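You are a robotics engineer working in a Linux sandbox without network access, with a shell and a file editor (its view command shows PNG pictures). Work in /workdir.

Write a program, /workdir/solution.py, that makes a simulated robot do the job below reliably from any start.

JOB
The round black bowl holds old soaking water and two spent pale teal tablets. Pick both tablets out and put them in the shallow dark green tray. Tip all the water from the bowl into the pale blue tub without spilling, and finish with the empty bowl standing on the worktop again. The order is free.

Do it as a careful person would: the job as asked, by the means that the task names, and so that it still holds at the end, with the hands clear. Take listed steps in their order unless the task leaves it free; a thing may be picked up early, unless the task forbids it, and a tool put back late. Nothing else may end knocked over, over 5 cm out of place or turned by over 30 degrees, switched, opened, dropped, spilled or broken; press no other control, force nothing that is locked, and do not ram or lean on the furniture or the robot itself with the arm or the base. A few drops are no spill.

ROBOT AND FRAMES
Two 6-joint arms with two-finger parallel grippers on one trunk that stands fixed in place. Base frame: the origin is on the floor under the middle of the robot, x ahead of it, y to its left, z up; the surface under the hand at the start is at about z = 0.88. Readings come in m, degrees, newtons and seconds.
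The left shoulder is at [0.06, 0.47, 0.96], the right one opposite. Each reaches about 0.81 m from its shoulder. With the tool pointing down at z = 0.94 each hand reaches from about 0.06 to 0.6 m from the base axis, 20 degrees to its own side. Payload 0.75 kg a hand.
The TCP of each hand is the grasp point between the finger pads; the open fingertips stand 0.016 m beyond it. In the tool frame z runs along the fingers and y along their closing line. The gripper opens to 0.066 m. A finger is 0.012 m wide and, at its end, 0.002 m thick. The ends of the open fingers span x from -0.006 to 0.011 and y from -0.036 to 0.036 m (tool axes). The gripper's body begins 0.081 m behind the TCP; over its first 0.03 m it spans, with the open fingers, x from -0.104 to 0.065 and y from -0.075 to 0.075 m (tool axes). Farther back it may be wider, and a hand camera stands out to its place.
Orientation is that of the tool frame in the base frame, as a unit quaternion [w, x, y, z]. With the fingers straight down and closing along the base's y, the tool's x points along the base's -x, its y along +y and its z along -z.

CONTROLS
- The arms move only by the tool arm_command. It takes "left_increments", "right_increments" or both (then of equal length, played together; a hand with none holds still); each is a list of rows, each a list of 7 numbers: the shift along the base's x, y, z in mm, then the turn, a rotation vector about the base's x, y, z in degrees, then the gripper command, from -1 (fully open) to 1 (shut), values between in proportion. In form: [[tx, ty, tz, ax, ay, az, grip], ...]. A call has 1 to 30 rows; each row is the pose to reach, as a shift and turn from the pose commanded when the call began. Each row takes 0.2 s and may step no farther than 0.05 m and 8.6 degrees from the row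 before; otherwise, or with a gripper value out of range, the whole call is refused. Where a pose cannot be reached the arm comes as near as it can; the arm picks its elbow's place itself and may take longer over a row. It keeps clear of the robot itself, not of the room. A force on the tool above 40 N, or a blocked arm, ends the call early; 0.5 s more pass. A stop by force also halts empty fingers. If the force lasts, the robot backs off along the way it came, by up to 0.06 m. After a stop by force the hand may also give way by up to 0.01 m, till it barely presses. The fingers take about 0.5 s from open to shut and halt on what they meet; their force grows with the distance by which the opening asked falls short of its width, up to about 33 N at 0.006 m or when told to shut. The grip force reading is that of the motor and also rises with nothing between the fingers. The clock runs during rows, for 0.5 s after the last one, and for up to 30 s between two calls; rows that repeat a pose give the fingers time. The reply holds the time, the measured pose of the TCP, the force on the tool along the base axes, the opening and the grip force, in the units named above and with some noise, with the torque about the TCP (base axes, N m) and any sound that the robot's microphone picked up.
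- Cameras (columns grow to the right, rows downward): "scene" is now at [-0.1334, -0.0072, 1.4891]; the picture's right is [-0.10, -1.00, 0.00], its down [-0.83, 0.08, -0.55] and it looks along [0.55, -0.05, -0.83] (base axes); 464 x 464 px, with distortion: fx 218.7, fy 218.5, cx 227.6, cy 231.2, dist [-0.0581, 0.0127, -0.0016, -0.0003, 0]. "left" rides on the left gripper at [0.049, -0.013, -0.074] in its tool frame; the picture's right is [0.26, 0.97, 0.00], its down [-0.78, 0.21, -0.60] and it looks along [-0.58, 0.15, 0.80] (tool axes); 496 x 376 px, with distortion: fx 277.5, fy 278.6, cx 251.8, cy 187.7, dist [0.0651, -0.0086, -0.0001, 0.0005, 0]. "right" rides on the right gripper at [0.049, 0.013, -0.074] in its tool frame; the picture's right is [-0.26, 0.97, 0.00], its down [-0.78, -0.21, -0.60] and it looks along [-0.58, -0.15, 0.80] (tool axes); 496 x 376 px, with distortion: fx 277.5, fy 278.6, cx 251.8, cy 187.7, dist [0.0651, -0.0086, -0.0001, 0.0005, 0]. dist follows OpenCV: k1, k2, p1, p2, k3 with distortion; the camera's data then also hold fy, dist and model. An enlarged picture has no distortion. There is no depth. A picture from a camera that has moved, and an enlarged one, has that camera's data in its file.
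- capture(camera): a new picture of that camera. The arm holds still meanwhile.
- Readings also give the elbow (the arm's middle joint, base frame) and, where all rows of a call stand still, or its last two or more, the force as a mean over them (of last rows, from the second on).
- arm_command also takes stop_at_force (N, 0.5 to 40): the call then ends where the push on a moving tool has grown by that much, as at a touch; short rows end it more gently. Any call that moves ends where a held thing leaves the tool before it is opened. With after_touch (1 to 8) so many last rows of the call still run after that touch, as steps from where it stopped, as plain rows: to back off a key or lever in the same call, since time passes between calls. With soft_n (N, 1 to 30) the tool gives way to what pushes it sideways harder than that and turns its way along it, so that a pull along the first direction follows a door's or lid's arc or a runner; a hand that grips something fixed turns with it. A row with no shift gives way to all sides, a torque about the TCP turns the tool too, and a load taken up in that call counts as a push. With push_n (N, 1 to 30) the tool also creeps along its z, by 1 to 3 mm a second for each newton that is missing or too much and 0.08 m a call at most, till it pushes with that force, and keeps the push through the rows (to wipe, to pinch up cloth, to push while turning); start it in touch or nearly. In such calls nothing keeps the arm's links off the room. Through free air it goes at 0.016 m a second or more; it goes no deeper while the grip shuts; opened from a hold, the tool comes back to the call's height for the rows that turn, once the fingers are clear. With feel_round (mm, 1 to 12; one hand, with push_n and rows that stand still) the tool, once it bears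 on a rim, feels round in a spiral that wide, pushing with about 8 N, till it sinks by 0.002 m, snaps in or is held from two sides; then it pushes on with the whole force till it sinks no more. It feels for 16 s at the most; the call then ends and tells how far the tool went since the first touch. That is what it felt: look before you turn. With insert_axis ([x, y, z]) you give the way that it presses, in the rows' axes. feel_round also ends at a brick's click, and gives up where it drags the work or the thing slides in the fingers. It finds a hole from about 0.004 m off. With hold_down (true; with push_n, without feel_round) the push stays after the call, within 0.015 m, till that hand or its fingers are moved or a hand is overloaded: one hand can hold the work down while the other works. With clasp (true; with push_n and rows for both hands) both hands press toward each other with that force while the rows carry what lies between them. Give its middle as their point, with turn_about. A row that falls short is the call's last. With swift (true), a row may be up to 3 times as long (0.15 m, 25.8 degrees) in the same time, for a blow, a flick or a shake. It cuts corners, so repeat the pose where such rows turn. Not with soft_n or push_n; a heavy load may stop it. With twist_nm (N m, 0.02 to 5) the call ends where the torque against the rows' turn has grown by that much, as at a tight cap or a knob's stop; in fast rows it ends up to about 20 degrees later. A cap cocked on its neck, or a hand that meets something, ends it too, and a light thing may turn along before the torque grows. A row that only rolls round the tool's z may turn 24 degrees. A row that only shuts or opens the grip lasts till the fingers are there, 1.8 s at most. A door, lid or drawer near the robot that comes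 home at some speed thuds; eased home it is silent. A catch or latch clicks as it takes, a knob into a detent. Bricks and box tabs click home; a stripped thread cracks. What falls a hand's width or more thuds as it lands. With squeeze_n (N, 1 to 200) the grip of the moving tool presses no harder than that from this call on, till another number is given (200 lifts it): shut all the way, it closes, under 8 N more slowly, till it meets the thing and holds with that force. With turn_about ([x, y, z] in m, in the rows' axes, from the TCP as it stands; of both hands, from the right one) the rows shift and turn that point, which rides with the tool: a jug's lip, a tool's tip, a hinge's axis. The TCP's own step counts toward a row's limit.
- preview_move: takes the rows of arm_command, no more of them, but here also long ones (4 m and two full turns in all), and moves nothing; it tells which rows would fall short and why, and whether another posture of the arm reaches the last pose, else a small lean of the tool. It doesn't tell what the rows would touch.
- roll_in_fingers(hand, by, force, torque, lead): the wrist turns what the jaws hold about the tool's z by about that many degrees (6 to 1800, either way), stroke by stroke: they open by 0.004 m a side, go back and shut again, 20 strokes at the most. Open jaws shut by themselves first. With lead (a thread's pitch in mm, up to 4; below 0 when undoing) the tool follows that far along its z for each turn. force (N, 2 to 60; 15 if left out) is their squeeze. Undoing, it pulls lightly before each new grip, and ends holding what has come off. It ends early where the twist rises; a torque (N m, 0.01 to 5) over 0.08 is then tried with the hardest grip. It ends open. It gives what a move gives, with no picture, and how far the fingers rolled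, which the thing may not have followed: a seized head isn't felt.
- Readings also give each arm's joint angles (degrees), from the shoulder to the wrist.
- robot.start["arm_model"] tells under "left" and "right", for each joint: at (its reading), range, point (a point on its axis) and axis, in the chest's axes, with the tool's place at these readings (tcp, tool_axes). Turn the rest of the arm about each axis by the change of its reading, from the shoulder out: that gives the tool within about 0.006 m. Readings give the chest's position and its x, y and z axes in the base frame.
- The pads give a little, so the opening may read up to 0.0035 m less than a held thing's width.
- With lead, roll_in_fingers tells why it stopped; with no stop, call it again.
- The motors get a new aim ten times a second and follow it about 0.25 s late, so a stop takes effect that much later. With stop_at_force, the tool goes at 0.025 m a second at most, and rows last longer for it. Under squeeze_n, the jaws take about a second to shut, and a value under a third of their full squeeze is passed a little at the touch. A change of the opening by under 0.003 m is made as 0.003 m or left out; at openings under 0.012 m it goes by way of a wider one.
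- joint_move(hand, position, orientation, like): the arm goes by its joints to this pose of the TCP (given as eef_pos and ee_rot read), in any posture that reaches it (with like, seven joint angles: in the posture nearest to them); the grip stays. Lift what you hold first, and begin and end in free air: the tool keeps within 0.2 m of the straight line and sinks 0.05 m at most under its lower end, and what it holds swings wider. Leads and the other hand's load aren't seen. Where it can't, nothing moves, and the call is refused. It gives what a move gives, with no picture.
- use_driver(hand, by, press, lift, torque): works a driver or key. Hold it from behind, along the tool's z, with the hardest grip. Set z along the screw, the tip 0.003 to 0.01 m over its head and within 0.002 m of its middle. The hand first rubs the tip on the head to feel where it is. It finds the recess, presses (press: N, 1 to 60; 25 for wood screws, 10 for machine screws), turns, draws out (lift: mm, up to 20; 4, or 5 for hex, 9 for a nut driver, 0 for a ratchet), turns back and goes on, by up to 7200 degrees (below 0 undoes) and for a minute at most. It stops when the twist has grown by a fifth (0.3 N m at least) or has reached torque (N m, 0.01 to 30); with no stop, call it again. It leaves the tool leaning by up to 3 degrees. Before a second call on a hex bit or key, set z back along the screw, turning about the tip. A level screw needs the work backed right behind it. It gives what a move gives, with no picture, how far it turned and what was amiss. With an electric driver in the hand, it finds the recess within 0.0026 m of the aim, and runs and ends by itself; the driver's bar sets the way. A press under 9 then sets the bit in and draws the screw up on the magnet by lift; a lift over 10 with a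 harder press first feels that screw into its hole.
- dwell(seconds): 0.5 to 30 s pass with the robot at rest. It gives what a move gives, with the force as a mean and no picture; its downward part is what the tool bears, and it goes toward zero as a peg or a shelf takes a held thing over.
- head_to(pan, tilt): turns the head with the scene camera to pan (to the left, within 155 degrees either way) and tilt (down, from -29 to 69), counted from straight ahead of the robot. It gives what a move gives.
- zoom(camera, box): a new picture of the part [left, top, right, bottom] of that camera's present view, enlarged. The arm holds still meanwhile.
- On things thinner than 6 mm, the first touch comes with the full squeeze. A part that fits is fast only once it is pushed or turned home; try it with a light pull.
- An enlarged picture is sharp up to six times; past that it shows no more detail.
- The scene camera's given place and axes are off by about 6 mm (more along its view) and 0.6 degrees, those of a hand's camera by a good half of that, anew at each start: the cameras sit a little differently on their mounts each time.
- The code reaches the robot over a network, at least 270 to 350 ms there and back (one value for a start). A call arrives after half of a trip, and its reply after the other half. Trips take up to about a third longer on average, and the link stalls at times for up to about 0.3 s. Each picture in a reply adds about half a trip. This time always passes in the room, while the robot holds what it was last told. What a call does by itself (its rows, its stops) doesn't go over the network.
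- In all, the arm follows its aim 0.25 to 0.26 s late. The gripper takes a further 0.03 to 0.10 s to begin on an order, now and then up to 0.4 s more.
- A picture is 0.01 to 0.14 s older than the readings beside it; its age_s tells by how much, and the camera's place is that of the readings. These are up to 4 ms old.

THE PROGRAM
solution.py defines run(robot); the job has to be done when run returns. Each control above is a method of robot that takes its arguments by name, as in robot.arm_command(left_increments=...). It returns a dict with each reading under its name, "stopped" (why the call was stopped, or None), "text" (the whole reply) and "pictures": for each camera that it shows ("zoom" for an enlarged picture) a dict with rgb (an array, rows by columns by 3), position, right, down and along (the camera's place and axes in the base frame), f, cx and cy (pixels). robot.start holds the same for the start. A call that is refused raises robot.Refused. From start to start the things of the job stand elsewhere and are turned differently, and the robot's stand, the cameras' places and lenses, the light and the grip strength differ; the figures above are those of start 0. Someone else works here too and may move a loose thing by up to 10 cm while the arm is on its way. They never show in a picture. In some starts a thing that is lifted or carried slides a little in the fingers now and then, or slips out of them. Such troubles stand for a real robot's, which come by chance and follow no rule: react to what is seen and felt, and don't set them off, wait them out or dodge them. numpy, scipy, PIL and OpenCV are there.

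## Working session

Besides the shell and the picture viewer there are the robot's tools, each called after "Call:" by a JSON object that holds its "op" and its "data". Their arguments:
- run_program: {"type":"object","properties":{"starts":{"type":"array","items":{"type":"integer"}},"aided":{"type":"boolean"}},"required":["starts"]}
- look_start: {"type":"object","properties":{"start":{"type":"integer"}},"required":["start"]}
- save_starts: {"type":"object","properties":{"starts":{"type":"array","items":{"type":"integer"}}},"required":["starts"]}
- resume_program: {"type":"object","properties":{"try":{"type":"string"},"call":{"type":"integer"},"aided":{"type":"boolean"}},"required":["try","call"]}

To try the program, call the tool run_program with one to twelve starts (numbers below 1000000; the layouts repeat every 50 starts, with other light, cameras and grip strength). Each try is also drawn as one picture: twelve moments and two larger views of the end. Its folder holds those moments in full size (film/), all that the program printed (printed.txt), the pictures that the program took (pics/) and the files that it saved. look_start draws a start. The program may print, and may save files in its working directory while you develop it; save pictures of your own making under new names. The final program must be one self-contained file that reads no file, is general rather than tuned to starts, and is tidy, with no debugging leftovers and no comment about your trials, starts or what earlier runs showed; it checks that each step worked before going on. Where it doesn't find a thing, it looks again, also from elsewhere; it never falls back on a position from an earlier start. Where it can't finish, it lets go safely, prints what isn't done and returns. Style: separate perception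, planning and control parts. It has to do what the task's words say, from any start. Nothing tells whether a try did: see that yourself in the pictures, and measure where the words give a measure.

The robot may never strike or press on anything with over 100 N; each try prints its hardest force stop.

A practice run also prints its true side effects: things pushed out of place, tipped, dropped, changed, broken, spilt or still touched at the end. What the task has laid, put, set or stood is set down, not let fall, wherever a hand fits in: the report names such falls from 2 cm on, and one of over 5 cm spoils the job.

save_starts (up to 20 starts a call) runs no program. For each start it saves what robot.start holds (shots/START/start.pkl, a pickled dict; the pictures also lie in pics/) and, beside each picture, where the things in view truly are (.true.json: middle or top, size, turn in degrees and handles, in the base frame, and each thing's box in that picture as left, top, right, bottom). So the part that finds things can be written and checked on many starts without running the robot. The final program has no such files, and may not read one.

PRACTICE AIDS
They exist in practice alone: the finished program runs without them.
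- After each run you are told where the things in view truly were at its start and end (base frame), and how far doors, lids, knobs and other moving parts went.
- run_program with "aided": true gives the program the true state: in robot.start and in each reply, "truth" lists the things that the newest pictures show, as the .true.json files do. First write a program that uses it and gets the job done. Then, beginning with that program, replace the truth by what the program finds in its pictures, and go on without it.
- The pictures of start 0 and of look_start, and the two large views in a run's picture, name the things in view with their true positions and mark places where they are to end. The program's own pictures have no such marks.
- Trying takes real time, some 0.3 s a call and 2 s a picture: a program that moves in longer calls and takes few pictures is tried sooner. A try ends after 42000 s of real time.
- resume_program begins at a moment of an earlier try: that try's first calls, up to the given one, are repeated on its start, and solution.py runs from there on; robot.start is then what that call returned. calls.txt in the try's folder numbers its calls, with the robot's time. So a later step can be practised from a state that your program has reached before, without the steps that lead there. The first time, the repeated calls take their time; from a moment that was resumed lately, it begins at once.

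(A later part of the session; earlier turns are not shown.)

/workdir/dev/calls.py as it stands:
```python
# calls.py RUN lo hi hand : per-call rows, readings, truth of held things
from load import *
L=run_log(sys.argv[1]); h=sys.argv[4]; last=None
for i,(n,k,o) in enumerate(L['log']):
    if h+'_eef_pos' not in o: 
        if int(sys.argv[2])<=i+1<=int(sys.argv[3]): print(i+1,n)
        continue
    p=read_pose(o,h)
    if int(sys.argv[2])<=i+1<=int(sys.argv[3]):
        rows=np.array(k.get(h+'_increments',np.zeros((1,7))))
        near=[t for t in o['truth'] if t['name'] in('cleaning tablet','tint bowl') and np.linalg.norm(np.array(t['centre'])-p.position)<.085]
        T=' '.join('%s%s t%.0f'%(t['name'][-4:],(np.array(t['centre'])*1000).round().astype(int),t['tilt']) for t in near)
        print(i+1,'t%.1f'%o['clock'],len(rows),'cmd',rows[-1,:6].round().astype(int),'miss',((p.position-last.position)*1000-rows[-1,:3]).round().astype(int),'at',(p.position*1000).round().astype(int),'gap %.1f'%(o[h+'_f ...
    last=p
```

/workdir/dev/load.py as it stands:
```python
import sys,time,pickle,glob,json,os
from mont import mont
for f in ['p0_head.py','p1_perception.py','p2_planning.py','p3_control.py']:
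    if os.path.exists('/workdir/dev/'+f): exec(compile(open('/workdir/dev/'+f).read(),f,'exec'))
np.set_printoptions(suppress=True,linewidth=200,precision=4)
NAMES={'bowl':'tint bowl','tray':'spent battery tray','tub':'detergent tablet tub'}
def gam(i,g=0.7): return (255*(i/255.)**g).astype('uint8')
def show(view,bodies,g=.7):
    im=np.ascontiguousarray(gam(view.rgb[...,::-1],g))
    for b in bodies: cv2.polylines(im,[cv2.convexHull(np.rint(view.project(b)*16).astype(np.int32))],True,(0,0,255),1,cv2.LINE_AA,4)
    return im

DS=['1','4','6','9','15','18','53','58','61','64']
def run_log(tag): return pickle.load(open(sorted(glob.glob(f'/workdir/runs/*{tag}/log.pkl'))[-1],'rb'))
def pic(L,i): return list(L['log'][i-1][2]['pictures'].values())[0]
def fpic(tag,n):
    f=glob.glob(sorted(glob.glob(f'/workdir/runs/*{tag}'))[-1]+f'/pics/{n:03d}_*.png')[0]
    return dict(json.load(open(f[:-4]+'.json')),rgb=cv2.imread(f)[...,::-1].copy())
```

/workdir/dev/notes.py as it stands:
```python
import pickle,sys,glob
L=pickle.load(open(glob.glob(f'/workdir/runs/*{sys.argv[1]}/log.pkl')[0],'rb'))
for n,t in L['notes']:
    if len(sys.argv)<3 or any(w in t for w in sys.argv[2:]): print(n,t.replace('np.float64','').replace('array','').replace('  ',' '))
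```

Call:
{"op": "run_program", "data": {"starts": [3,2,4,1,7,16], "aided": true}}

```text
start 3: the program ran to its end; ended at 356 s after 219 calls; force stops 0; side effects: something was spilt; picture: runs/017_start3/film.png
truly, at the start (base frame, m): cleaning tablet middle [0.303, 0.084, 0.888], turned 86.0 degrees; spent battery tray middle [0.472, 0.053, 0.895], turned -86.0 degrees; cleaning tablet middle [0.301, 0.052, 0.888], turned 86.0 degrees; tint bowl middle [0.302, 0.068, 0.91], turned 86.0 degrees; detergent tablet tub middle [0.375, -0.116, 0.897], turned -110.0 degrees; nail lamp start button middle [0.543, 0.365, 0.968], slid to -0.0 (shut 0.0, open 0.003); press-on nail holder middle [0.528, 0.23, 0.894], turned -90.0 degrees; press-on nail holder middle [0.583, 0.23, 0.894], turned -90.0 degrees; heated hair brush middle [0.548, -0.23, 0.901], turned -90.0 degrees; heat mat middle [0.548, -0.23, 0.881], turned -90.0 degrees; nail lamp middle [0.573, 0.41, 0.922], turned -90.0 degrees; heated hair brush switch middle [0.548, -0.321, 0.916], slid to -0.0 (shut 0.0, open 0.013)
truly, at the end (base frame, m): cleaning tablet middle [0.502, 0.034, 0.887], turned -33.0 degrees; spent battery tray middle [0.472, 0.053, 0.895], turned -86.0 degrees; cleaning tablet middle [0.471, 0.052, 0.887], turned 91.0 degrees; tint bowl middle [0.31, 0.074, 0.91], turned 78.0 degrees; detergent tablet tub middle [0.375, -0.116, 0.897], turned -110.0 degrees; brush cup middle [0.398, -0.58, 0.928], turned 0.0 degrees; nail lamp start button middle [0.543, 0.365, 0.968], slid to -0.0 (shut 0.0, open 0.003); nail polish cap middle [0.546, 0.565, 0.936], turned -63.0 degrees; powder brush middle [0.37, -0.7, 0.888], turned 0.0 degrees; nail lamp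 middle [0.573, 0.41, 0.922], turned -90.0 degrees; comb middle [0.533, -0.5, 0.883], turned -90.0 degrees; nail polish cap middle [0.558, 0.61, 0.936], turned -72.0 degrees; nail polish bottle middle [0.546, 0.565, 0.905], turned -63.0 degrees; powder brush middle [0.37, -0.735, 0.888], turned 0.0 degrees; nail polish cap middle [0.546, 0.655, 0.936], turned -81.0 degrees; nail polish bottle middle [0.558, 0.61, 0.905], turned -72.0 degrees
truly, parts that move: nail lamp start button slides from 0 (shut) to 3 (open) mm: -0 at the start, -0 to -0 on the way, -0 at the end; heated hair brush switch slides from 0 (shut) to 13 (open) mm: -0 at the start, -0 to -0 on the way, -0 at the end; wax warmer dial turns from 0 (shut) to 240 (open) degrees: 0 at the start, 0 to 0 on the way, 0 at the end; powder compact lid turns from 0 (shut) to 125 (open) degrees: -0 at the start, -0 to -0 on the way, -0 at the end; make-up mirror switch slides from 0 (shut) to 13 (open) mm: 0 at the start, 0 to 0 on the way, 0 at the end; brush washer start button slides from 0 (shut) to 3 (open) mm: -0 at the start, -0 to -0 on the way, -0 at the end; make-up mirror head turns from 0 (shut) to 30 (open) degrees: 0 at the start, 0 to 0 on the way, 0 at the end; felt bit turns from 0 (shut) to 360 (open) degrees: -0 at the start, -0 to -0 on the way, -0 at the end
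Done.

start 2: the program ran to its end; ended at 345 s after 210 calls; force stops 0; side effects: none; picture: runs/017_start2/film.png
truly, at the start (base frame, m): cleaning tablet middle [0.357, 0.131, 0.888], turned -24.0 degrees; spent battery tray middle [0.514, 0.119, 0.895], turned -67.0 degrees; cleaning tablet middle [0.327, 0.145, 0.888], turned -25.0 degrees; tint bowl middle [0.342, 0.138, 0.91], turned -24.0 degrees; detergent tablet tub middle [0.388, -0.134, 0.897], turned 1.0 degrees; brush cup middle [0.448, -0.53, 0.928], turned 0.0 degrees; powder brush middle [0.42, -0.65, 0.888], turned 0.0 degrees; powder brush middle [0.42, -0.685, 0.888], turned 0.0 degrees; comb middle [0.583, -0.45, 0.883], turned -90.0 degrees; press-on nail holder middle [0.578, 0.28, 0.894], turned -90.0 degrees; nail lamp start button middle [0.593, 0.415, 0.968], slid to -0.0 (shut 0.0, open 0.003)
truly, at the end (base frame, m): cleaning tablet middle [0.488, 0.139, 0.887], turned -67.0 degrees; spent battery tray middle [0.514, 0.119, 0.895], turned -67.0 degrees; cleaning tablet middle [0.519, 0.118, 0.887], turned -26.0 degrees; tint bowl middle [0.342, 0.133, 0.91], turned -36.0 degrees; detergent tablet tub middle [0.388, -0.134, 0.897], turned 1.0 degrees; brush cup middle [0.448, -0.53, 0.928], turned 0.0 degrees; powder brush middle [0.42, -0.65, 0.888], turned 0.0 degrees; powder brush middle [0.42, -0.685, 0.888], turned 0.0 degrees; comb middle [0.583, -0.45, 0.883], turned -90.0 degrees; nail polish cap middle [0.596, 0.615, 0.936], turned -63.0 degrees; nail lamp middle [0.623, 0.46, 0.922], turned -90.0 degrees; nail polish bottle middle [0.596, 0.615, 0.905], turned -63.0 degrees; nail polish cap middle [0.608, 0.66, 0.936], turned -72.0 degrees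; press-on nail holder middle [0.578, 0.28, 0.894], turned -90.0 degrees; heated hair brush switch middle [0.598, -0.271, 0.916], slid to -0.0 (shut 0.0, open 0.013); nail polish cap middle [0.596, 0.705, 0.936], turned -81.0 degrees
truly, parts that move: nail lamp start button slides from 0 (shut) to 3 (open) mm: -0 at the start, -0 to -0 on the way, -0 at the end; heated hair brush switch slides from 0 (shut) to 13 (open) mm: -0 at the start, -0 to -0 on the way, -0 at the end; powder compact lid turns from 0 (shut) to 125 (open) degrees: -0 at the start, -0 to -0 on the way, -0 at the end; make-up mirror switch slides from 0 (shut) to 13 (open) mm: 0 at the start, 0 to 0 on the way, 0 at the end; make-up mirror head turns from 0 (shut) to 30 (open) degrees: 0 at the start, 0 to 0 on the way, 0 at the end; brush washer start button slides from 0 (shut) to 3 (open) mm: -0 at the start, -0 to -0 on the way, -0 at the end; felt bit turns from 0 (shut) to 360 (open) degrees: -0 at the start, -0 to -0 on the way, -0 at the end
Done.

start 4: the program ran to its end; ended at 209 s after 137 calls; force stops 1, the hardest at 40 N; side effects: fizz tablet was dropped, not set down; cleaning tablet was let fall 7 cm into its place; picture: runs/017_start4/film.png
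truly, at the start (base frame, m): cleaning tablet middle [0.382, 0.163, 0.888], turned -155.0 degrees; spent battery tray middle [0.639, 0.063, 0.895], turned 175.0 degrees; cleaning tablet middle [0.41, 0.177, 0.888], turned -155.0 degrees; tint bowl middle [0.396, 0.17, 0.91], turned -155.0 degrees; detergent tablet tub middle [0.489, -0.125, 0.897], turned -136.0 degrees; brush cup middle [0.498, -0.58, 0.928], turned 0.0 degrees; powder brush middle [0.47, -0.7, 0.888], turned 0.0 degrees; powder brush middle [0.47, -0.735, 0.888], turned 0.0 degrees; comb middle [0.633, -0.5, 0.883], turned -90.0 degrees; nail lamp start button middle [0.643, 0.365, 0.968], slid to -0.0 (shut 0.0, open 0.003); press-on nail holder middle [0.628, 0.23, 0.894], turned -90.0 degrees; heated hair brush switch middle [0.648, -0.321, 0.916], slid to -0.0 (shut 0.0, open 0.013)
truly, at the end (base frame, m): cleaning tablet middle [0.657, 0.053, 0.887], turned 163.0 degrees; spent battery tray middle [0.639, 0.063, 0.895], turned 175.0 degrees; tint bowl middle [0.392, 0.173, 0.91], turned -155.0 degrees; detergent tablet tub middle [0.489, -0.125, 0.897], turned -136.0 degrees; brush cup middle [0.498, -0.58, 0.928], turned 0.0 degrees; powder brush middle [0.47, -0.7, 0.888], turned 0.0 degrees; powder brush middle [0.47, -0.735, 0.888], turned 0.0 degrees; nail polish cap middle [0.646, 0.565, 0.936], turned -63.0 degrees; comb middle [0.633, -0.5, 0.883], turned -90.0 degrees; nail polish bottle middle [0.646, 0.565, 0.905], turned -63.0 degrees; nail lamp middle [0.673, 0.41, 0.922], turned -90.0 degrees
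truly, parts that move: nail lamp start button slides from 0 (shut) to 3 (open) mm: -0 at the start, -0 to -0 on the way, -0 at the end; heated hair brush switch slides from 0 (shut) to 13 (open) mm: -0 at the start, -0 to -0 on the way, -0 at the end; powder compact lid turns from 0 (shut) to 125 (open) degrees: -0 at the start, -0 to -0 on the way, -0 at the end; make-up mirror switch slides from 0 (shut) to 13 (open) mm: 0 at the start, 0 to 0 on the way, 0 at the end; left vanity bench cupboard door turns from 0 (shut) to 94 (open) degrees: 0 at the start, 0 to 0 on the way, 0 at the end; make-up mirror head turns from 0 (shut) to 30 (open) degrees: 0 at the start, 0 to 0 on the way, 0 at the end; scrub disc turns from 0 (shut) to 360 (open) degrees: -0 at the start, -0 to -0 on the way, -0 at the end; brush washer start button slides from 0 (shut) to 3 (open) mm: -0 at the start, -0 to -0 on the way, -0 at the end
Setback: the left arm was stopped: stopped in row 2 (left hand): the force on the tool passed its limit at 40 N (the readings are from after the stop); the commanded pose is now the measured one
Setback: the left arm was stopped: stopped in row 3 (left hand): the held thing left the tool; the commanded pose is now the measured one
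Setback: a tablet lies out of reach
Setback: a tablet lies out of reach
Not done: putting both tablets in the tray; emptying the bowl into the tub; standing the empty bowl on the worktop

start 1: the program ran to its end; ended at 360 s after 212 calls; force stops 0; side effects: none; picture: runs/017_start1/film.png
truly, at the start (base frame, m): cleaning tablet middle [0.337, 0.067, 0.888], turned -14.0 degrees; spent battery tray middle [0.482, 0.038, 0.895], turned 150.0 degrees; cleaning tablet middle [0.305, 0.075, 0.888], turned -14.0 degrees; tint bowl middle [0.321, 0.071, 0.91], turned -14.0 degrees; detergent tablet tub middle [0.338, -0.185, 0.897], turned -133.0 degrees; brush cup middle [0.398, -0.58, 0.928], turned 0.0 degrees; press-on nail holder middle [0.528, 0.23, 0.894], turned -90.0 degrees; powder brush middle [0.37, -0.7, 0.888], turned 0.0 degrees; nail lamp start button middle [0.543, 0.365, 0.968], slid to -0.0 (shut 0.0, open 0.003); comb middle [0.533, -0.5, 0.883], turned -90.0 degrees; powder brush middle [0.37, -0.735, 0.888], turned 0.0 degrees; press-on nail holder middle [0.583, 0.23, 0.894], turned -90.0 degrees; nail lamp middle [0.573, 0.41, 0.922], turned -90.0 degrees; wig stand middle [0.728, -0.4, 1.048], turned -90.0 degrees; heat mat middle [0.548, -0.23, 0.881], turned -90.0 degrees; heated hair brush middle [0.548, -0.23, 0.901], turned -90.0 degrees
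truly, at the end (base frame, m): cleaning tablet middle [0.512, 0.035, 0.887], turned -20.0 degrees; spent battery tray middle [0.482, 0.038, 0.895], turned 150.0 degrees; cleaning tablet middle [0.48, 0.039, 0.887], turned -32.0 degrees; tint bowl middle [0.315, 0.073, 0.91], turned -13.0 degrees; detergent tablet tub middle [0.338, -0.185, 0.897], turned -133.0 degrees; brush cup middle [0.398, -0.58, 0.928], turned 0.0 degrees; nail lamp start button middle [0.543, 0.365, 0.968], slid to -0.0 (shut 0.0, open 0.003); nail polish cap middle [0.546, 0.565, 0.936], turned -63.0 degrees; powder brush middle [0.37, -0.7, 0.888], turned 0.0 degrees; comb middle [0.533, -0.5, 0.883], turned -90.0 degrees; nail polish cap middle [0.558, 0.61, 0.936], turned -72.0 degrees; powder brush middle [0.37, -0.735, 0.888], turned 0.0 degrees; nail lamp middle [0.573, 0.41, 0.922], turned -90.0 degrees; nail polish bottle middle [0.546, 0.565, 0.905], turned -63.0 degrees; nail polish cap middle [0.546, 0.655, 0.936], turned -81.0 degrees; nail polish bottle middle [0.558, 0.61, 0.905], turned -72.0 degrees
truly, parts that move: nail lamp start button slides from 0 (shut) to 3 (open) mm: -0 at the start, -0 to -0 on the way, -0 at the end; heated hair brush switch slides from 0 (shut) to 13 (open) mm: -0 at the start, -0 to -0 on the way, -0 at the end; wax warmer dial turns from 0 (shut) to 240 (open) degrees: 0 at the start, 0 to 0 on the way, 0 at the end; powder compact lid turns from 0 (shut) to 125 (open) degrees: -0 at the start, -0 to -0 on the way, -0 at the end; brush washer start button slides from 0 (shut) to 3 (open) mm: -0 at the start, -0 to -0 on the way, -0 at the end; make-up mirror head turns from 0 (shut) to 30 (open) degrees: 0 at the start, 0 to 0 on the way, 0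 at the end; make-up mirror switch slides from 0 (shut) to 13 (open) mm: 0 at the start, 0 to 0 on the way, 0 at the end; felt bit turns from 0 (shut) to 360 (open) degrees: -0 at the start, -0 to -0 on the way, -0 at the end
Done.

start 7: the program ran to its end; ended at 366 s after 226 calls; force stops 0; side effects: none; picture: runs/017_start7/film.png
truly, at the start (base frame, m): cleaning tablet middle [0.313, 0.123, 0.888], turned 52.0 degrees; spent battery tray middle [0.493, 0.079, 0.895], turned 14.0 degrees; cleaning tablet middle [0.293, 0.097, 0.888], turned 52.0 degrees; tint bowl middle [0.303, 0.11, 0.91], turned 52.0 degrees; detergent tablet tub middle [0.384, -0.156, 0.897], turned -103.0 degrees; brush cup middle [0.398, -0.58, 0.928], turned 0.0 degrees; powder brush middle [0.37, -0.7, 0.888], turned 0.0 degrees; comb middle [0.533, -0.5, 0.883], turned -90.0 degrees; powder brush middle [0.37, -0.735, 0.888], turned 0.0 degrees; press-on nail holder middle [0.528, 0.23, 0.894], turned -90.0 degrees; nail lamp start button middle [0.543, 0.365, 0.968], slid to -0.0 (shut 0.0, open 0.003); press-on nail holder middle [0.583, 0.23, 0.894], turned -90.0 degrees; wig stand middle [0.728, -0.4, 1.048], turned -90.0 degrees; heat mat middle [0.548, -0.23, 0.881], turned -90.0 degrees; heated hair brush middle [0.548, -0.23, 0.901], turned -90.0 degrees
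truly, at the end (base frame, m): cleaning tablet middle [0.529, 0.047, 0.887], turned 140.0 degrees; spent battery tray middle [0.493, 0.079, 0.895], turned 14.0 degrees; cleaning tablet middle [0.493, 0.079, 0.887], turned 22.0 degrees; tint bowl middle [0.314, 0.108, 0.91], turned 43.0 degrees; detergent tablet tub middle [0.384, -0.156, 0.897], turned -103.0 degrees; brush cup middle [0.398, -0.58, 0.928], turned 0.0 degrees; nail lamp start button middle [0.543, 0.365, 0.968], slid to -0.0 (shut 0.0, open 0.003); nail polish cap middle [0.546, 0.565, 0.936], turned -63.0 degrees; powder brush middle [0.37, -0.7, 0.888], turned 0.0 degrees; comb middle [0.533, -0.5, 0.883], turned -90.0 degrees; nail polish cap middle [0.558, 0.61, 0.936], turned -72.0 degrees; nail polish bottle middle [0.546, 0.565, 0.905], turned -63.0 degrees; nail lamp middle [0.573, 0.41, 0.922], turned -90.0 degrees; nail polish cap middle [0.546, 0.655, 0.936], turned -81.0 degrees; powder brush middle [0.37, -0.735, 0.888], turned 0.0 degrees; nail polish bottle middle [0.558, 0.61, 0.905], turned -72.0 degrees
truly, parts that move: nail lamp start button slides from 0 (shut) to 3 (open) mm: -0 at the start, -0 to -0 on the way, -0 at the end; heated hair brush switch slides from 0 (shut) to 13 (open) mm: -0 at the start, -0 to -0 on the way, -0 at the end; wax warmer dial turns from 0 (shut) to 240 (open) degrees: 0 at the start, 0 to 0 on the way, 0 at the end; powder compact lid turns from 0 (shut) to 125 (open) degrees: -0 at the start, -0 to -0 on the way, -0 at the end; make-up mirror head turns from 0 (shut) to 30 (open) degrees: 0 at the start, 0 to 0 on the way, 0 at the end; make-up mirror switch slides from 0 (shut) to 13 (open) mm: 0 at the start, 0 to 0 on the way, 0 at the end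; scrub disc turns from 0 (shut) to 360 (open) degrees: -0 at the start, -0 to -0 on the way, -0 at the end; brush washer start button slides from 0 (shut) to 3 (open) mm: -0 at the start, -0 to -0 on the way, -0 at the end
Setback: the left arm was stopped: stopped in row 2 (left hand): the held thing left the tool; the commanded pose is now the measured one
Done.

start 16: the program ran to its end; ended at 242 s after 165 calls; force stops 0; side effects: none; picture: runs/017_start16/film.png
truly, at the start (base frame, m): cleaning tablet middle [0.313, 0.141, 0.888], turned 131.0 degrees; spent battery tray middle [0.494, 0.064, 0.895], turned -76.0 degrees; cleaning tablet middle [0.333, 0.117, 0.888], turned 131.0 degrees; tint bowl middle [0.323, 0.129, 0.91], turned 130.0 degrees; detergent tablet tub middle [0.335, -0.198, 0.897], turned 72.0 degrees; brush cup middle [0.398, -0.58, 0.928], turned 0.0 degrees; nail lamp start button middle [0.543, 0.365, 0.968], slid to -0.0 (shut 0.0, open 0.003); powder brush middle [0.37, -0.7, 0.888], turned 0.0 degrees; press-on nail holder middle [0.528, 0.23, 0.894], turned -90.0 degrees; comb middle [0.533, -0.5, 0.883], turned -90.0 degrees; powder brush middle [0.37, -0.735, 0.888], turned 0.0 degrees; press-on nail holder middle [0.583, 0.23, 0.894], turned -90.0 degrees; nail lamp middle [0.573, 0.41, 0.922], turned -90.0 degrees; heat mat middle [0.548, -0.23, 0.881], turned -90.0 degrees; wig stand middle [0.728, -0.4, 1.048], turned -90.0 degrees; heated hair brush middle [0.548, -0.23, 0.901], turned -90.0 degrees
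truly, at the end (base frame, m): cleaning tablet middle [0.364, 0.269, 0.883], turned 97.0 degrees; spent battery tray middle [0.494, 0.064, 0.895], turned -76.0 degrees; cleaning tablet middle [0.494, 0.065, 0.887], turned 105.0 degrees; tint bowl middle [0.314, 0.135, 0.91], turned 131.0 degrees; detergent tablet tub middle [0.335, -0.198, 0.897], turned 72.0 degrees; brush cup middle [0.398, -0.58, 0.928], turned 0.0 degrees; nail polish cap middle [0.546, 0.565, 0.936], turned -63.0 degrees; powder brush middle [0.37, -0.7, 0.888], turned 0.0 degrees; comb middle [0.533, -0.5, 0.883], turned -90.0 degrees; nail lamp middle [0.573, 0.41, 0.922], turned -90.0 degrees; nail polish cap middle [0.558, 0.61, 0.936], turned -72.0 degrees; nail polish bottle middle [0.546, 0.565, 0.905], turned -63.0 degrees; powder brush middle [0.37, -0.735, 0.888], turned 0.0 degrees; nail polish cap middle [0.546, 0.655, 0.936], turned -81.0 degrees; nail polish bottle middle [0.558, 0.61, 0.905], turned -72.0 degrees; nail polish bottle middle [0.546, 0.655, 0.905], turned -81.0 degrees
truly, parts that move: nail lamp start button slides from 0 (shut) to 3 (open) mm: -0 at the start, -0 to -0 on the way, -0 at the end; heated hair brush switch slides from 0 (shut) to 13 (open) mm: -0 at the start, -0 to -0 on the way, -0 at the end; wax warmer dial turns from 0 (shut) to 240 (open) degrees: 0 at the start, 0 to 0 on the way, 0 at the end; powder compact lid turns from 0 (shut) to 125 (open) degrees: -0 at the start, -0 to -0 on the way, -0 at the end; make-up mirror switch slides from 0 (shut) to 13 (open) mm: 0 at the start, 0 to 0 on the way, 0 at the end; brush washer start button slides from 0 (shut) to 3 (open) mm: -0 at the start, -0 to -0 on the way, -0 at the end; make-up mirror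 head turns from 0 (shut) to 30 (open) degrees: 0 at the start, 0 to 0 on the way, 0 at the end; felt bit turns from 0 (shut) to 360 (open) degrees: -0 at the start, -0 to -0 on the way, -0 at the end
Setback: the tray is not where it was
Setback: a tablet lies out of reach
Setback: a tablet lies out of reach
Setback: a tablet lies out of reach
Not done: putting both tablets in the tray; emptying the bowl into the tub; standing the empty bowl on the worktop
```

```bash
cd /workdir/dev; python calls.py 017_start4 28 58 left | cut -c1-190; echo; python calls.py 017_start4 84 112 left | cut -c1-190;  python notes.py 017_start4 "look left" lower find_tab TROUBLE | cut -c1-170
```

```text
28 t41.1 2 cmd [-1 -2 -8  0  0  0] miss [0 0 0] at [390 168 922] gap 32.0 F [ 4 -2  7] blet[382 163 888] t0 blet[410 177 888] t0 bowl[396 170 910] t0  
29 t42.4 2 cmd [-1 -1 -7  0  0  0] miss [-1 -1  0] at [388 166 915] gap 32.0 F [ 4 -2  7] blet[382 163 888] t0 blet[410 177 888] t0 bowl[396 170 910] t0  
30 t43.6 2 cmd [ 0  1 -4  0  0  0] miss [-1 -1 -1] at [387 166 910] gap 32.0 F [ 4 -3  6] blet[382 163 888] t0 blet[410 177 888] t0 bowl[396 170 910] t0  
31 t44.8 2 cmd [ 1  0 -3  0  0  0] miss [0 0 0] at [387 166 908] gap 32.0 F [ 0 -2  5] blet[382 163 888] t0 blet[410 177 888] t0 bowl[396 170 910] t0  
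32 t46.1 2 cmd [ 0  0 -3  0  0  0] miss [0 0 0] at [388 167 905] gap 32.0 F [ 3 -3  7] blet[382 163 888] t0 blet[410 177 888] t0 bowl[396 170 910] t0  
33 t47.3 2 cmd [-1  0 -3  0  0  0] miss [1 0 2] at [388 167 904] gap 32.1 F [-2  1  8] blet[382 163 888] t0 blet[411 177 888] t0 bowl[396 170 910] t0  
34 t48.6 2 cmd [-1  0 -3  0  0  0] miss [1 0 3] at [388 167 904] gap 32.1 F [11 -8 16] blet[382 163 888] t0 blet[411 177 888] t0 bowl[396 170 910] t0  
35 t51.0 4 cmd [0 0 0 0 0 0] miss [0 0 0] at [388 167 904] gap 22.7 F [ 9 -7 18] blet[382 163 889] t0 blet[412 174 888] t0 bowl[398 167 910] t0  
36 t53.3 7 cmd [ 8  4 67  0  0 -1] miss [ -5   1 -26] at [391 172 945] gap 22.6 F [-3  0 -9] blet[385 168 929] t3 blet[411 175 888] t0 bowl[397 168 910] t0  
37 t54.9 4 cmd [ 5 -1 26 -2 -3  0] miss [ 1 -1  0] at [397 169 971] gap 22.6 F [ -3   1 -10] blet[391 165 956] t0 blet[411 175 888] t0 bowl[397 168 910] t0  
38 t56.5 3 cmd [ 7 -3  3  1 -1 -1] miss [2 2 9] at [405 168 984] gap 22.7 F [-11   7  -8] blet[400 163 968] t2 bowl[397 168 910] t0  
39 t58.0 3 cmd [ 12  -8 -10   2  -2   0] miss [-1  1  6] at [416 161 979] gap 22.6 F [-16  13  -6] blet[412 157 964] t5 bowl[397 168 910] t0  
40 t59.5 3 cmd [15 -7 -7  2 -2  0] miss [1 1 0] at [431 154 972] gap 22.6 F [-17  15  -6] blet[428 150 957] t8 bowl[397 168 910] t0  
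41 t61.0 3 cmd [13 -7  0  1 -3  0] miss [ 0  0 -1] at [444 148 972] gap 22.6 F [-17  14  -7] blet[441 143 957] t11 bowl[397 168 910] t0  
42 t62.4 3 cmd [14 -6  0  2 -3  0] miss [-1  1  0] at [456 142 972] gap 22.6 F [-18  16  -6] blet[454 138 958] t14  
43 t63.9 3 cmd [14 -7 -7  2 -3  0] miss [ 0  1 -1] at [471 136 964] gap 22.6 F [-18  16  -4] blet[469 131 950] t17  
44 t65.3 3 cmd [  7  -4 -12   0  -2   0] miss [ 1 -1  3] at [479 131 956] gap 22.6 F [-1  1  3] blet[478 127 942] t19  
45 t66.8 3 cmd [  6  -2 -14   1  -1   0] miss [-1 -1  0] at [484 129 941] gap 22.6 F [-4  4  2] blet[483 124 927] t21  
46 t68.3 3 cmd [14 -6 -5  1 -3 -4] miss [-1  1 -3] at [497 124 934] gap 22.6 F [-19  17  -4] blet[496 120 921] t24  
47 t69.8 3 cmd [15 -7  2  0 -4 -8] miss [ 0 -1  0] at [512 116 936] gap 22.6 F [-4  4  2] blet[512 111 924] t27  
48 t71.3 3 cmd [13 -4 -1  1 -3 -8] miss [-1 -2  3] at [524 110 938] gap 22.6 F [-3  3  3] blet[525 105 926] t30  
49 t72.9 3 cmd [15 -3 -3  0 -4 -8] miss [ 2 -1 -1] at [541 106 935] gap 22.6 F [ 6 -6  7] blet[542 100 922] t34  
50 t74.3 3 cmd [12 -4  1 -1 -3 -8] miss [ 0  0 -6] at [553 102 929] gap 22.6 F [ 9 -9  6] blet[554  96 916] t37  
51 t75.8 3 cmd [14 -6  6 -1 -4  0] miss [-2  1  1] at [565  98 936] gap 22.6 F [-8  6  1] blet[567  91 924] t40  
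52 t77.2 3 cmd [16 -6  6 -1 -4 -4] miss [-1  1 -1] at [580  92 940] gap 22.6 F [-20  16  -2] blet[582  84 928] t43  
53 t78.7 3 cmd [15 -6  1 -1 -4  0] miss [ 1  0 -1] at [596  86 940] gap 22.6 F [-21  16  -1] blet[598  77 929] t47  
54 t80.2 3 cmd [13 -5  0 -1 -3  0] miss [0 0 0] at [610  81 940] gap 22.6 F [-21  18  -2] blet[612  71 929] t50  
55 t81.6 3 cmd [14 -5  0 -1 -3  0] miss [1 1 0] at [624  76 940] gap 22.6 F [-18  15   0] blet[627  66 930] t53  
56 t83.0 3 cmd [13 -6  0 -1 -3  0] miss [0 0 0] at [637  69 940] gap 22.6 F [-23  19  -2] blet[640  59 930] t56  
57 t84.3 2 cmd [ 7 -2  0  0 -2  0] miss [0 0 0] at [645  67 940] gap 22.6 F [-24  18   0] blet[648  56 930] t58  
58 capture

84 capture
85 t129.5 4 cmd [0 0 0 0 0 0] miss [0 0 0] at [ 392  153 1056] gap 33.6 F [ 19 -16   8]   
86 t132.0 8 cmd [  1  17 -84   6 -13  -3] miss [-3  2  2] at [390 172 974] gap 33.6 F [ 14 -15   3] bowl[397 168 910] t0  
87 capture
88 t134.6 2 cmd [ 3 -2 -8  0 -1  0] miss [0 1 8] at [393 170 974] gap 33.6 F [ 8 -8  6] bowl[397 168 910] t0  
89 t135.8 2 cmd [ 0 -1 -8  0  1  0] miss [0 0 7] at [392 169 973] gap 33.6 F [ 2 -1  5] bowl[397 168 910] t0  
90 t137.1 2 cmd [ 1  1 -8  1  1  0] miss [-1 -1  0] at [392 169 965] gap 33.6 F [-2  1  4] blet[411 175 888] t0 bowl[397 168 910] t0  
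91 t138.3 2 cmd [ 3  2 -8  0  0  0] miss [0 0 1] at [395 171 958] gap 33.6 F [ 2 -3  6] blet[411 175 888] t0 bowl[397 168 910] t0  
92 t139.5 2 cmd [ 1  1 -8  0  0  0] miss [-1 -1 -1] at [396 171 949] gap 33.6 F [ 2 -4  8] blet[411 175 888] t0 bowl[397 168 910] t0  
93 t140.9 2 cmd [ 3  2 -8  0  0  0] miss [-1  0  0] at [397 173 942] gap 33.6 F [ 3 -4  7] blet[411 175 888] t0 bowl[397 168 910] t0  
94 t142.1 2 cmd [ 3  1 -8  0  0  0] miss [0 0 1] at [400 174 934] gap 33.6 F [ 2 -4  7] blet[411 175 888] t0 bowl[397 168 910] t0  
95 t143.4 2 cmd [ 1  1 -8  0  0  0] miss [0 0 0] at [402 175 926] gap 33.6 F [ 3 -3  7] blet[411 175 888] t0 bowl[397 168 910] t0  
96 t144.7 2 cmd [ 2  2 -8  0  0  0] miss [0 0 0] at [404 176 918] gap 33.6 F [ 1 -2  6] blet[411 175 888] t0 bowl[397 168 910] t0  
97 t145.9 2 cmd [ 1  1 -7  0  0  0] miss [0 0 0] at [405 177 911] gap 33.6 F [ 2 -4  6] blet[411 175 888] t0 bowl[397 168 910] t0  
98 t147.2 2 cmd [ 1  0 -4  0  0  0] miss [ 0 -1 -1] at [406 177 907] gap 33.6 F [ 2 -4  6] blet[411 175 888] t0 bowl[397 168 910] t0  
99 t149.1 2 cmd [ 1  1 -3  0  0  0] miss [1 1 0] at [408 179 904] gap 30.6 F [ 2 -2  6] blet[411 176 888] t0 bowl[397 168 910] t0  
100 t150.9 2 cmd [ 0 -1 -3  0  0  0] miss [1 0 1] at [409 179 902] gap 31.3 F [ 3 -3  9] blet[412 175 889] t0 bowl[398 168 910] t0  
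101 t152.2 2 cmd [-1  0 -3  0  0  0] miss [1 0 3] at [409 179 902] gap 31.4 F [-4  5  7] blet[412 175 888] t0 bowl[398 168 910] t0  
102 t153.4 2 cmd [-1  0 -3  0  0  0] miss [1 0 3] at [409 179 902] gap 31.4 F [-5  6  9] blet[412 175 888] t0 bowl[398 168 910] t0  
103 t154.7 2 cmd [-1  0 -3  0  0  0] miss [1 0 3] at [409 179 902] gap 31.4 F [-2  3 14] blet[412 175 888] t0 bowl[398 168 910] t0  
104 t157.0 4 cmd [0 0 0 0 0 0] miss [ 0 -1  0] at [409 178 902] gap 22.5 F [ 1 -2 15] blet[412 175 888] t0 bowl[396 171 910] t0  
105 t159.3 7 cmd [-15  -9  65   0   0  -1] miss [ -5   4 -30] at [389 173 936] gap 22.4 F [-1  3 -9] blet[392 172 923] t4 bowl[392 173 910] t0  
106 t161.2 4 cmd [ 5 -4 30 -3 -3  0] miss [ 0 -2 -1] at [393 168 966] gap 22.1 F [-2  2 -9] blet[398 165 952] t1 bowl[392 173 910] t0  
107 t162.7 3 cmd [ 7 -3  5  0 -1 -1] miss [-1 -1  6] at [399 164 976] gap 22.1 F [-6  6 -6] blet[404 162 962] t2 bowl[392 173 910] t0  
108 t164.3 3 cmd [16 -5 -6  1 -1  0] miss [ 0 -1 10] at [415 158 981] gap 22.1 F [-14  14  -7] blet[420 156 967] t4 bowl[392 173 910] t0  
109 t165.7 3 cmd [ 15  -5 -10   2  -1   0] miss [ 0  0 -1] at [430 154 970] gap 22.1 F [-14  14  -6] blet[434 151 957] t5 bowl[392 173 910] t0  
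110 t167.1 3 cmd [15 -5  1  1 -2  0] miss [0 0 1] at [444 149 971] gap 21.8 F [-15  16  -6] blet[450 146 957] t7 bowl[392 173 910] t0  
111 t169.1 3 cmd [14 -6 -2  1 -1  0] miss [ 0  0 -1] at [459 143 969] gap 0.0 F [ 0  0 -1]  stopped in row 3 (left hand): the held thing left  
112 t171.0 4 cmd [0 0 0 0 0 0] miss [0 0 0] at [459 142 969] gap 26.0 F [-1  2 -2]   
10 find_tablets []
12 look left [ 4.4 6.5 -0.9 2.8 -2.2 -1.9] off [-0.6 -0.  0.1 3.7 -0.4 0.7 -1.3 -0.5 -0.1] rest [-0.1 -0. -0.  0. -0. -0. ] mount [-2.9 -0.3 2.8] 0.6066
14 look left [ 3.  4.3 -1.1 2.6 -2.5 -1. ] off [-0.9 0.1 -0.1 3.7 -0.3 0.4 -0.8 1.4 -0.2] rest [-0.4 -0.  0.1 0.1 0. -0.1] mount [-2.9 -0.2 2.8] 0.6351
14 find_tablets [tablet(0.4111 0.1840 y-0 s1.00) tablet(0.3839 0.1704 y-0 s0.91)]
16 look left [ 2.7 6.5 -4.9 2.5 -2.8 -1.4] off [-0.7 0.2 -0.3 3.7 -0.3 0.7 -2.6 1.2 -0.5] rest [-0.3 1. -1.2 -0.1 -0.2 -0.1] mount [-2.9 -0.2 2.8] 0.6351
16 find_tablets [tablet(0.4116 0.1842 y0 s1.00) tablet(0.3839 0.1714 y0 s0.95)]
19 look left [ 3.4 7.1 -4.9 2.6 -2.8 -1.9] off [-0.6 0.3 -0.3 3.8 -0.3 0.8 -3.4 0.8 -0.5] rest [ 0.4 0.8 -1. -0. -0.1 0. ] mount [-2.9 -0.2 2.8] 0.6351
19 find_tablets [tablet(0.4119 0.1847 y-0 s1.00) tablet(0.3851 0.1712 y-0 s1.00)]
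34 lower left miss [ 0.4 -0.1 -1.2] F 16.0 P[0.39  0.1736 0.9004] yaw26 lean-8 margin 0.0956
58 look left [-2.  0.1 2.8 3. -2.7 -1.7] off [-0.7 0.4 -0.5 3.7 -0.4 0.7 -3.5 2. -0.2] rest [-0.2 0.9 0.2 -0.1 0.1 -0.1] mount [-2.9 -0.2 2.8] 0.6351
59 find_tablets []
66 lower left miss [ 0.1 -0.4 0.5] F 3.7 P[0.6437 0.067 0.9078] yaw-15 lean50 margin 0.0176
70 place_tablet TROUBLE the left arm was stopped: stopped in row 2 (left hand): the force on the tool passed its limit at 40 N (the readings are from after the stop); the
70 move_tablets TROUBLE the left arm was stopped: stopped in row 2 (left hand): the force on the tool passed its limit at 40 N (the readings are from after the stop); the
80 find_tablets [tablet(0.6556 0.0625 y-0 s0.84)]
82 look left [ 3.  3.3 -2.  2.5 -2.6 -0.6] off [-0.7 0.4 -0.4 3.7 -0.4 0.7 -3.6 1.6 0. ] rest [-0.2 -1.3 0.3 0.1 0. -0.1] mount [-2.9 -0.2 2.8] 0.6351
82 find_tablets [tablet(0.4117 0.1824 y-0 s1.00)]
84 look left [ 2.6 5.2 -2.8 2.4 -3. -1.1] off [-0.7 0.4 -0.5 3.7 -0.3 0.7 -3.8 1.8 -0.2] rest [-1.  0.1 -0.8 -0. -0.2 -0.2] mount [-2.9 -0.2 2.8] 0.6351
84 find_tablets [tablet(0.4118 0.1822 y-0 s1.00)]
87 look left [ 4.9 4.2 0.3 2.4 -2.7 -2. ] off [-0.7 0.4 -0.4 3.7 -0.3 0.7 -3.5 1.7 -0.5] rest [ 0.5 0.5 -0.7 0.  0.1 0.2] mount [-2.9 -0.2 2.8] 0.6351
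87 find_tablets [tablet(0.4116 0.1819 y0 s1.00)]
103 lower left miss [1.3 0.3 0.4] F 13.8 P[0.4117 0.1817 0.9015] yaw26 lean14 margin 0.087
111 place_tablet TROUBLE the left arm was stopped: stopped in row 3 (left hand): the held thing left the tool; the commanded pose is now the measured one
111 move_tablets TROUBLE the left arm was stopped: stopped in row 3 (left hand): the held thing left the tool; the commanded pose is now the measured one
123 find_tablets [tablet(0.6557 0.0625 y-0 s0.86)]
125 look left [ 3.5 4.7 -1.5 2.5 -2.6 -1.3] off [-0.7 0.4 -0.4 3.7 -0.3 0.7 -3.4 1.5 -0.4] rest [ 0. -0.7 0.9 0.  0.1 0. ] mount [-2.9 -0.2 2.8] 0.6351
125 find_tablets []
125 find_tablets [tablet(0.7110 0.0208 y-0 s0.52) tablet(0.5930 0.0296 y0 s0.47)]
125 move_tablets TROUBLE a tablet lies out of reach
134 find_tablets [tablet(0.6542 0.0633 y0 s0.84)]
136 look left [ 2.  5.1 -1.1 2.5 -2.5 -1.1] off [-0.7 0.4 -0.4 3.7 -0.3 0.7 -3.5 1.4 -0.4] rest [-1.4 -0.2 1.2 0.1 0.2 0.1] mount [-2.9 -0.2 2.8] 0.6351
136 find_tablets []
136 find_tablets [tablet(0.6550 -0.2281 y0 s0.57) tablet(0.7087 0.0211 y0 s0.52)]
136 move_tablets TROUBLE a tablet lies out of reach
```

```bash
cd /workdir; ls dev; wc -l dev/p*.py solution.py
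```

```text
bak14
calls.py
dev_log.py
exp1.py
exp2.py
fd.pkl
fp.py
kin
kin.py
lib.py
load.py
m0.png
m1.png
mk.sh
mkkin.py
mkres.py
mkset.py
mont.py
notes.py
o1.txt
o2.txt
p0_head.py
p1_perception.py
p2_planning.py
p3_control.py
pics.py
ps.py
reg.py
regs003.pkl
replay.py
s_pour.py
s_reset.py
sets
t1.py
t10.py
t11.py
t12.py
t13.py
t14.py
t15.py
t16.py
t17.py
t18.py
t19.py
t2.py
t20.py
t21.py
t22.py
t23.py
t24.py
t25.py
t26.py
t27.py
t28.py
t29.py
t3.py
t30.py
t31.py
t32.py
t33.py
t34.py
t35.py
t36.py
t37.py
t38.py
t39.py
t4.py
t40.py
t41.py
t42.py
t43.py
t44.py
t45.py
t46.py
t47.py
t5.py
t6.py
t7.py
t8.py
t9.py
tr.py
v.png
v2.png
views.pkl
   112 dev/p0_head.py
   419 dev/p1_perception.py
   417 dev/p2_planning.py
   564 dev/p3_control.py
    10 dev/pics.py
    21 dev/ps.py
  1553 solution.py
  3096 total
```

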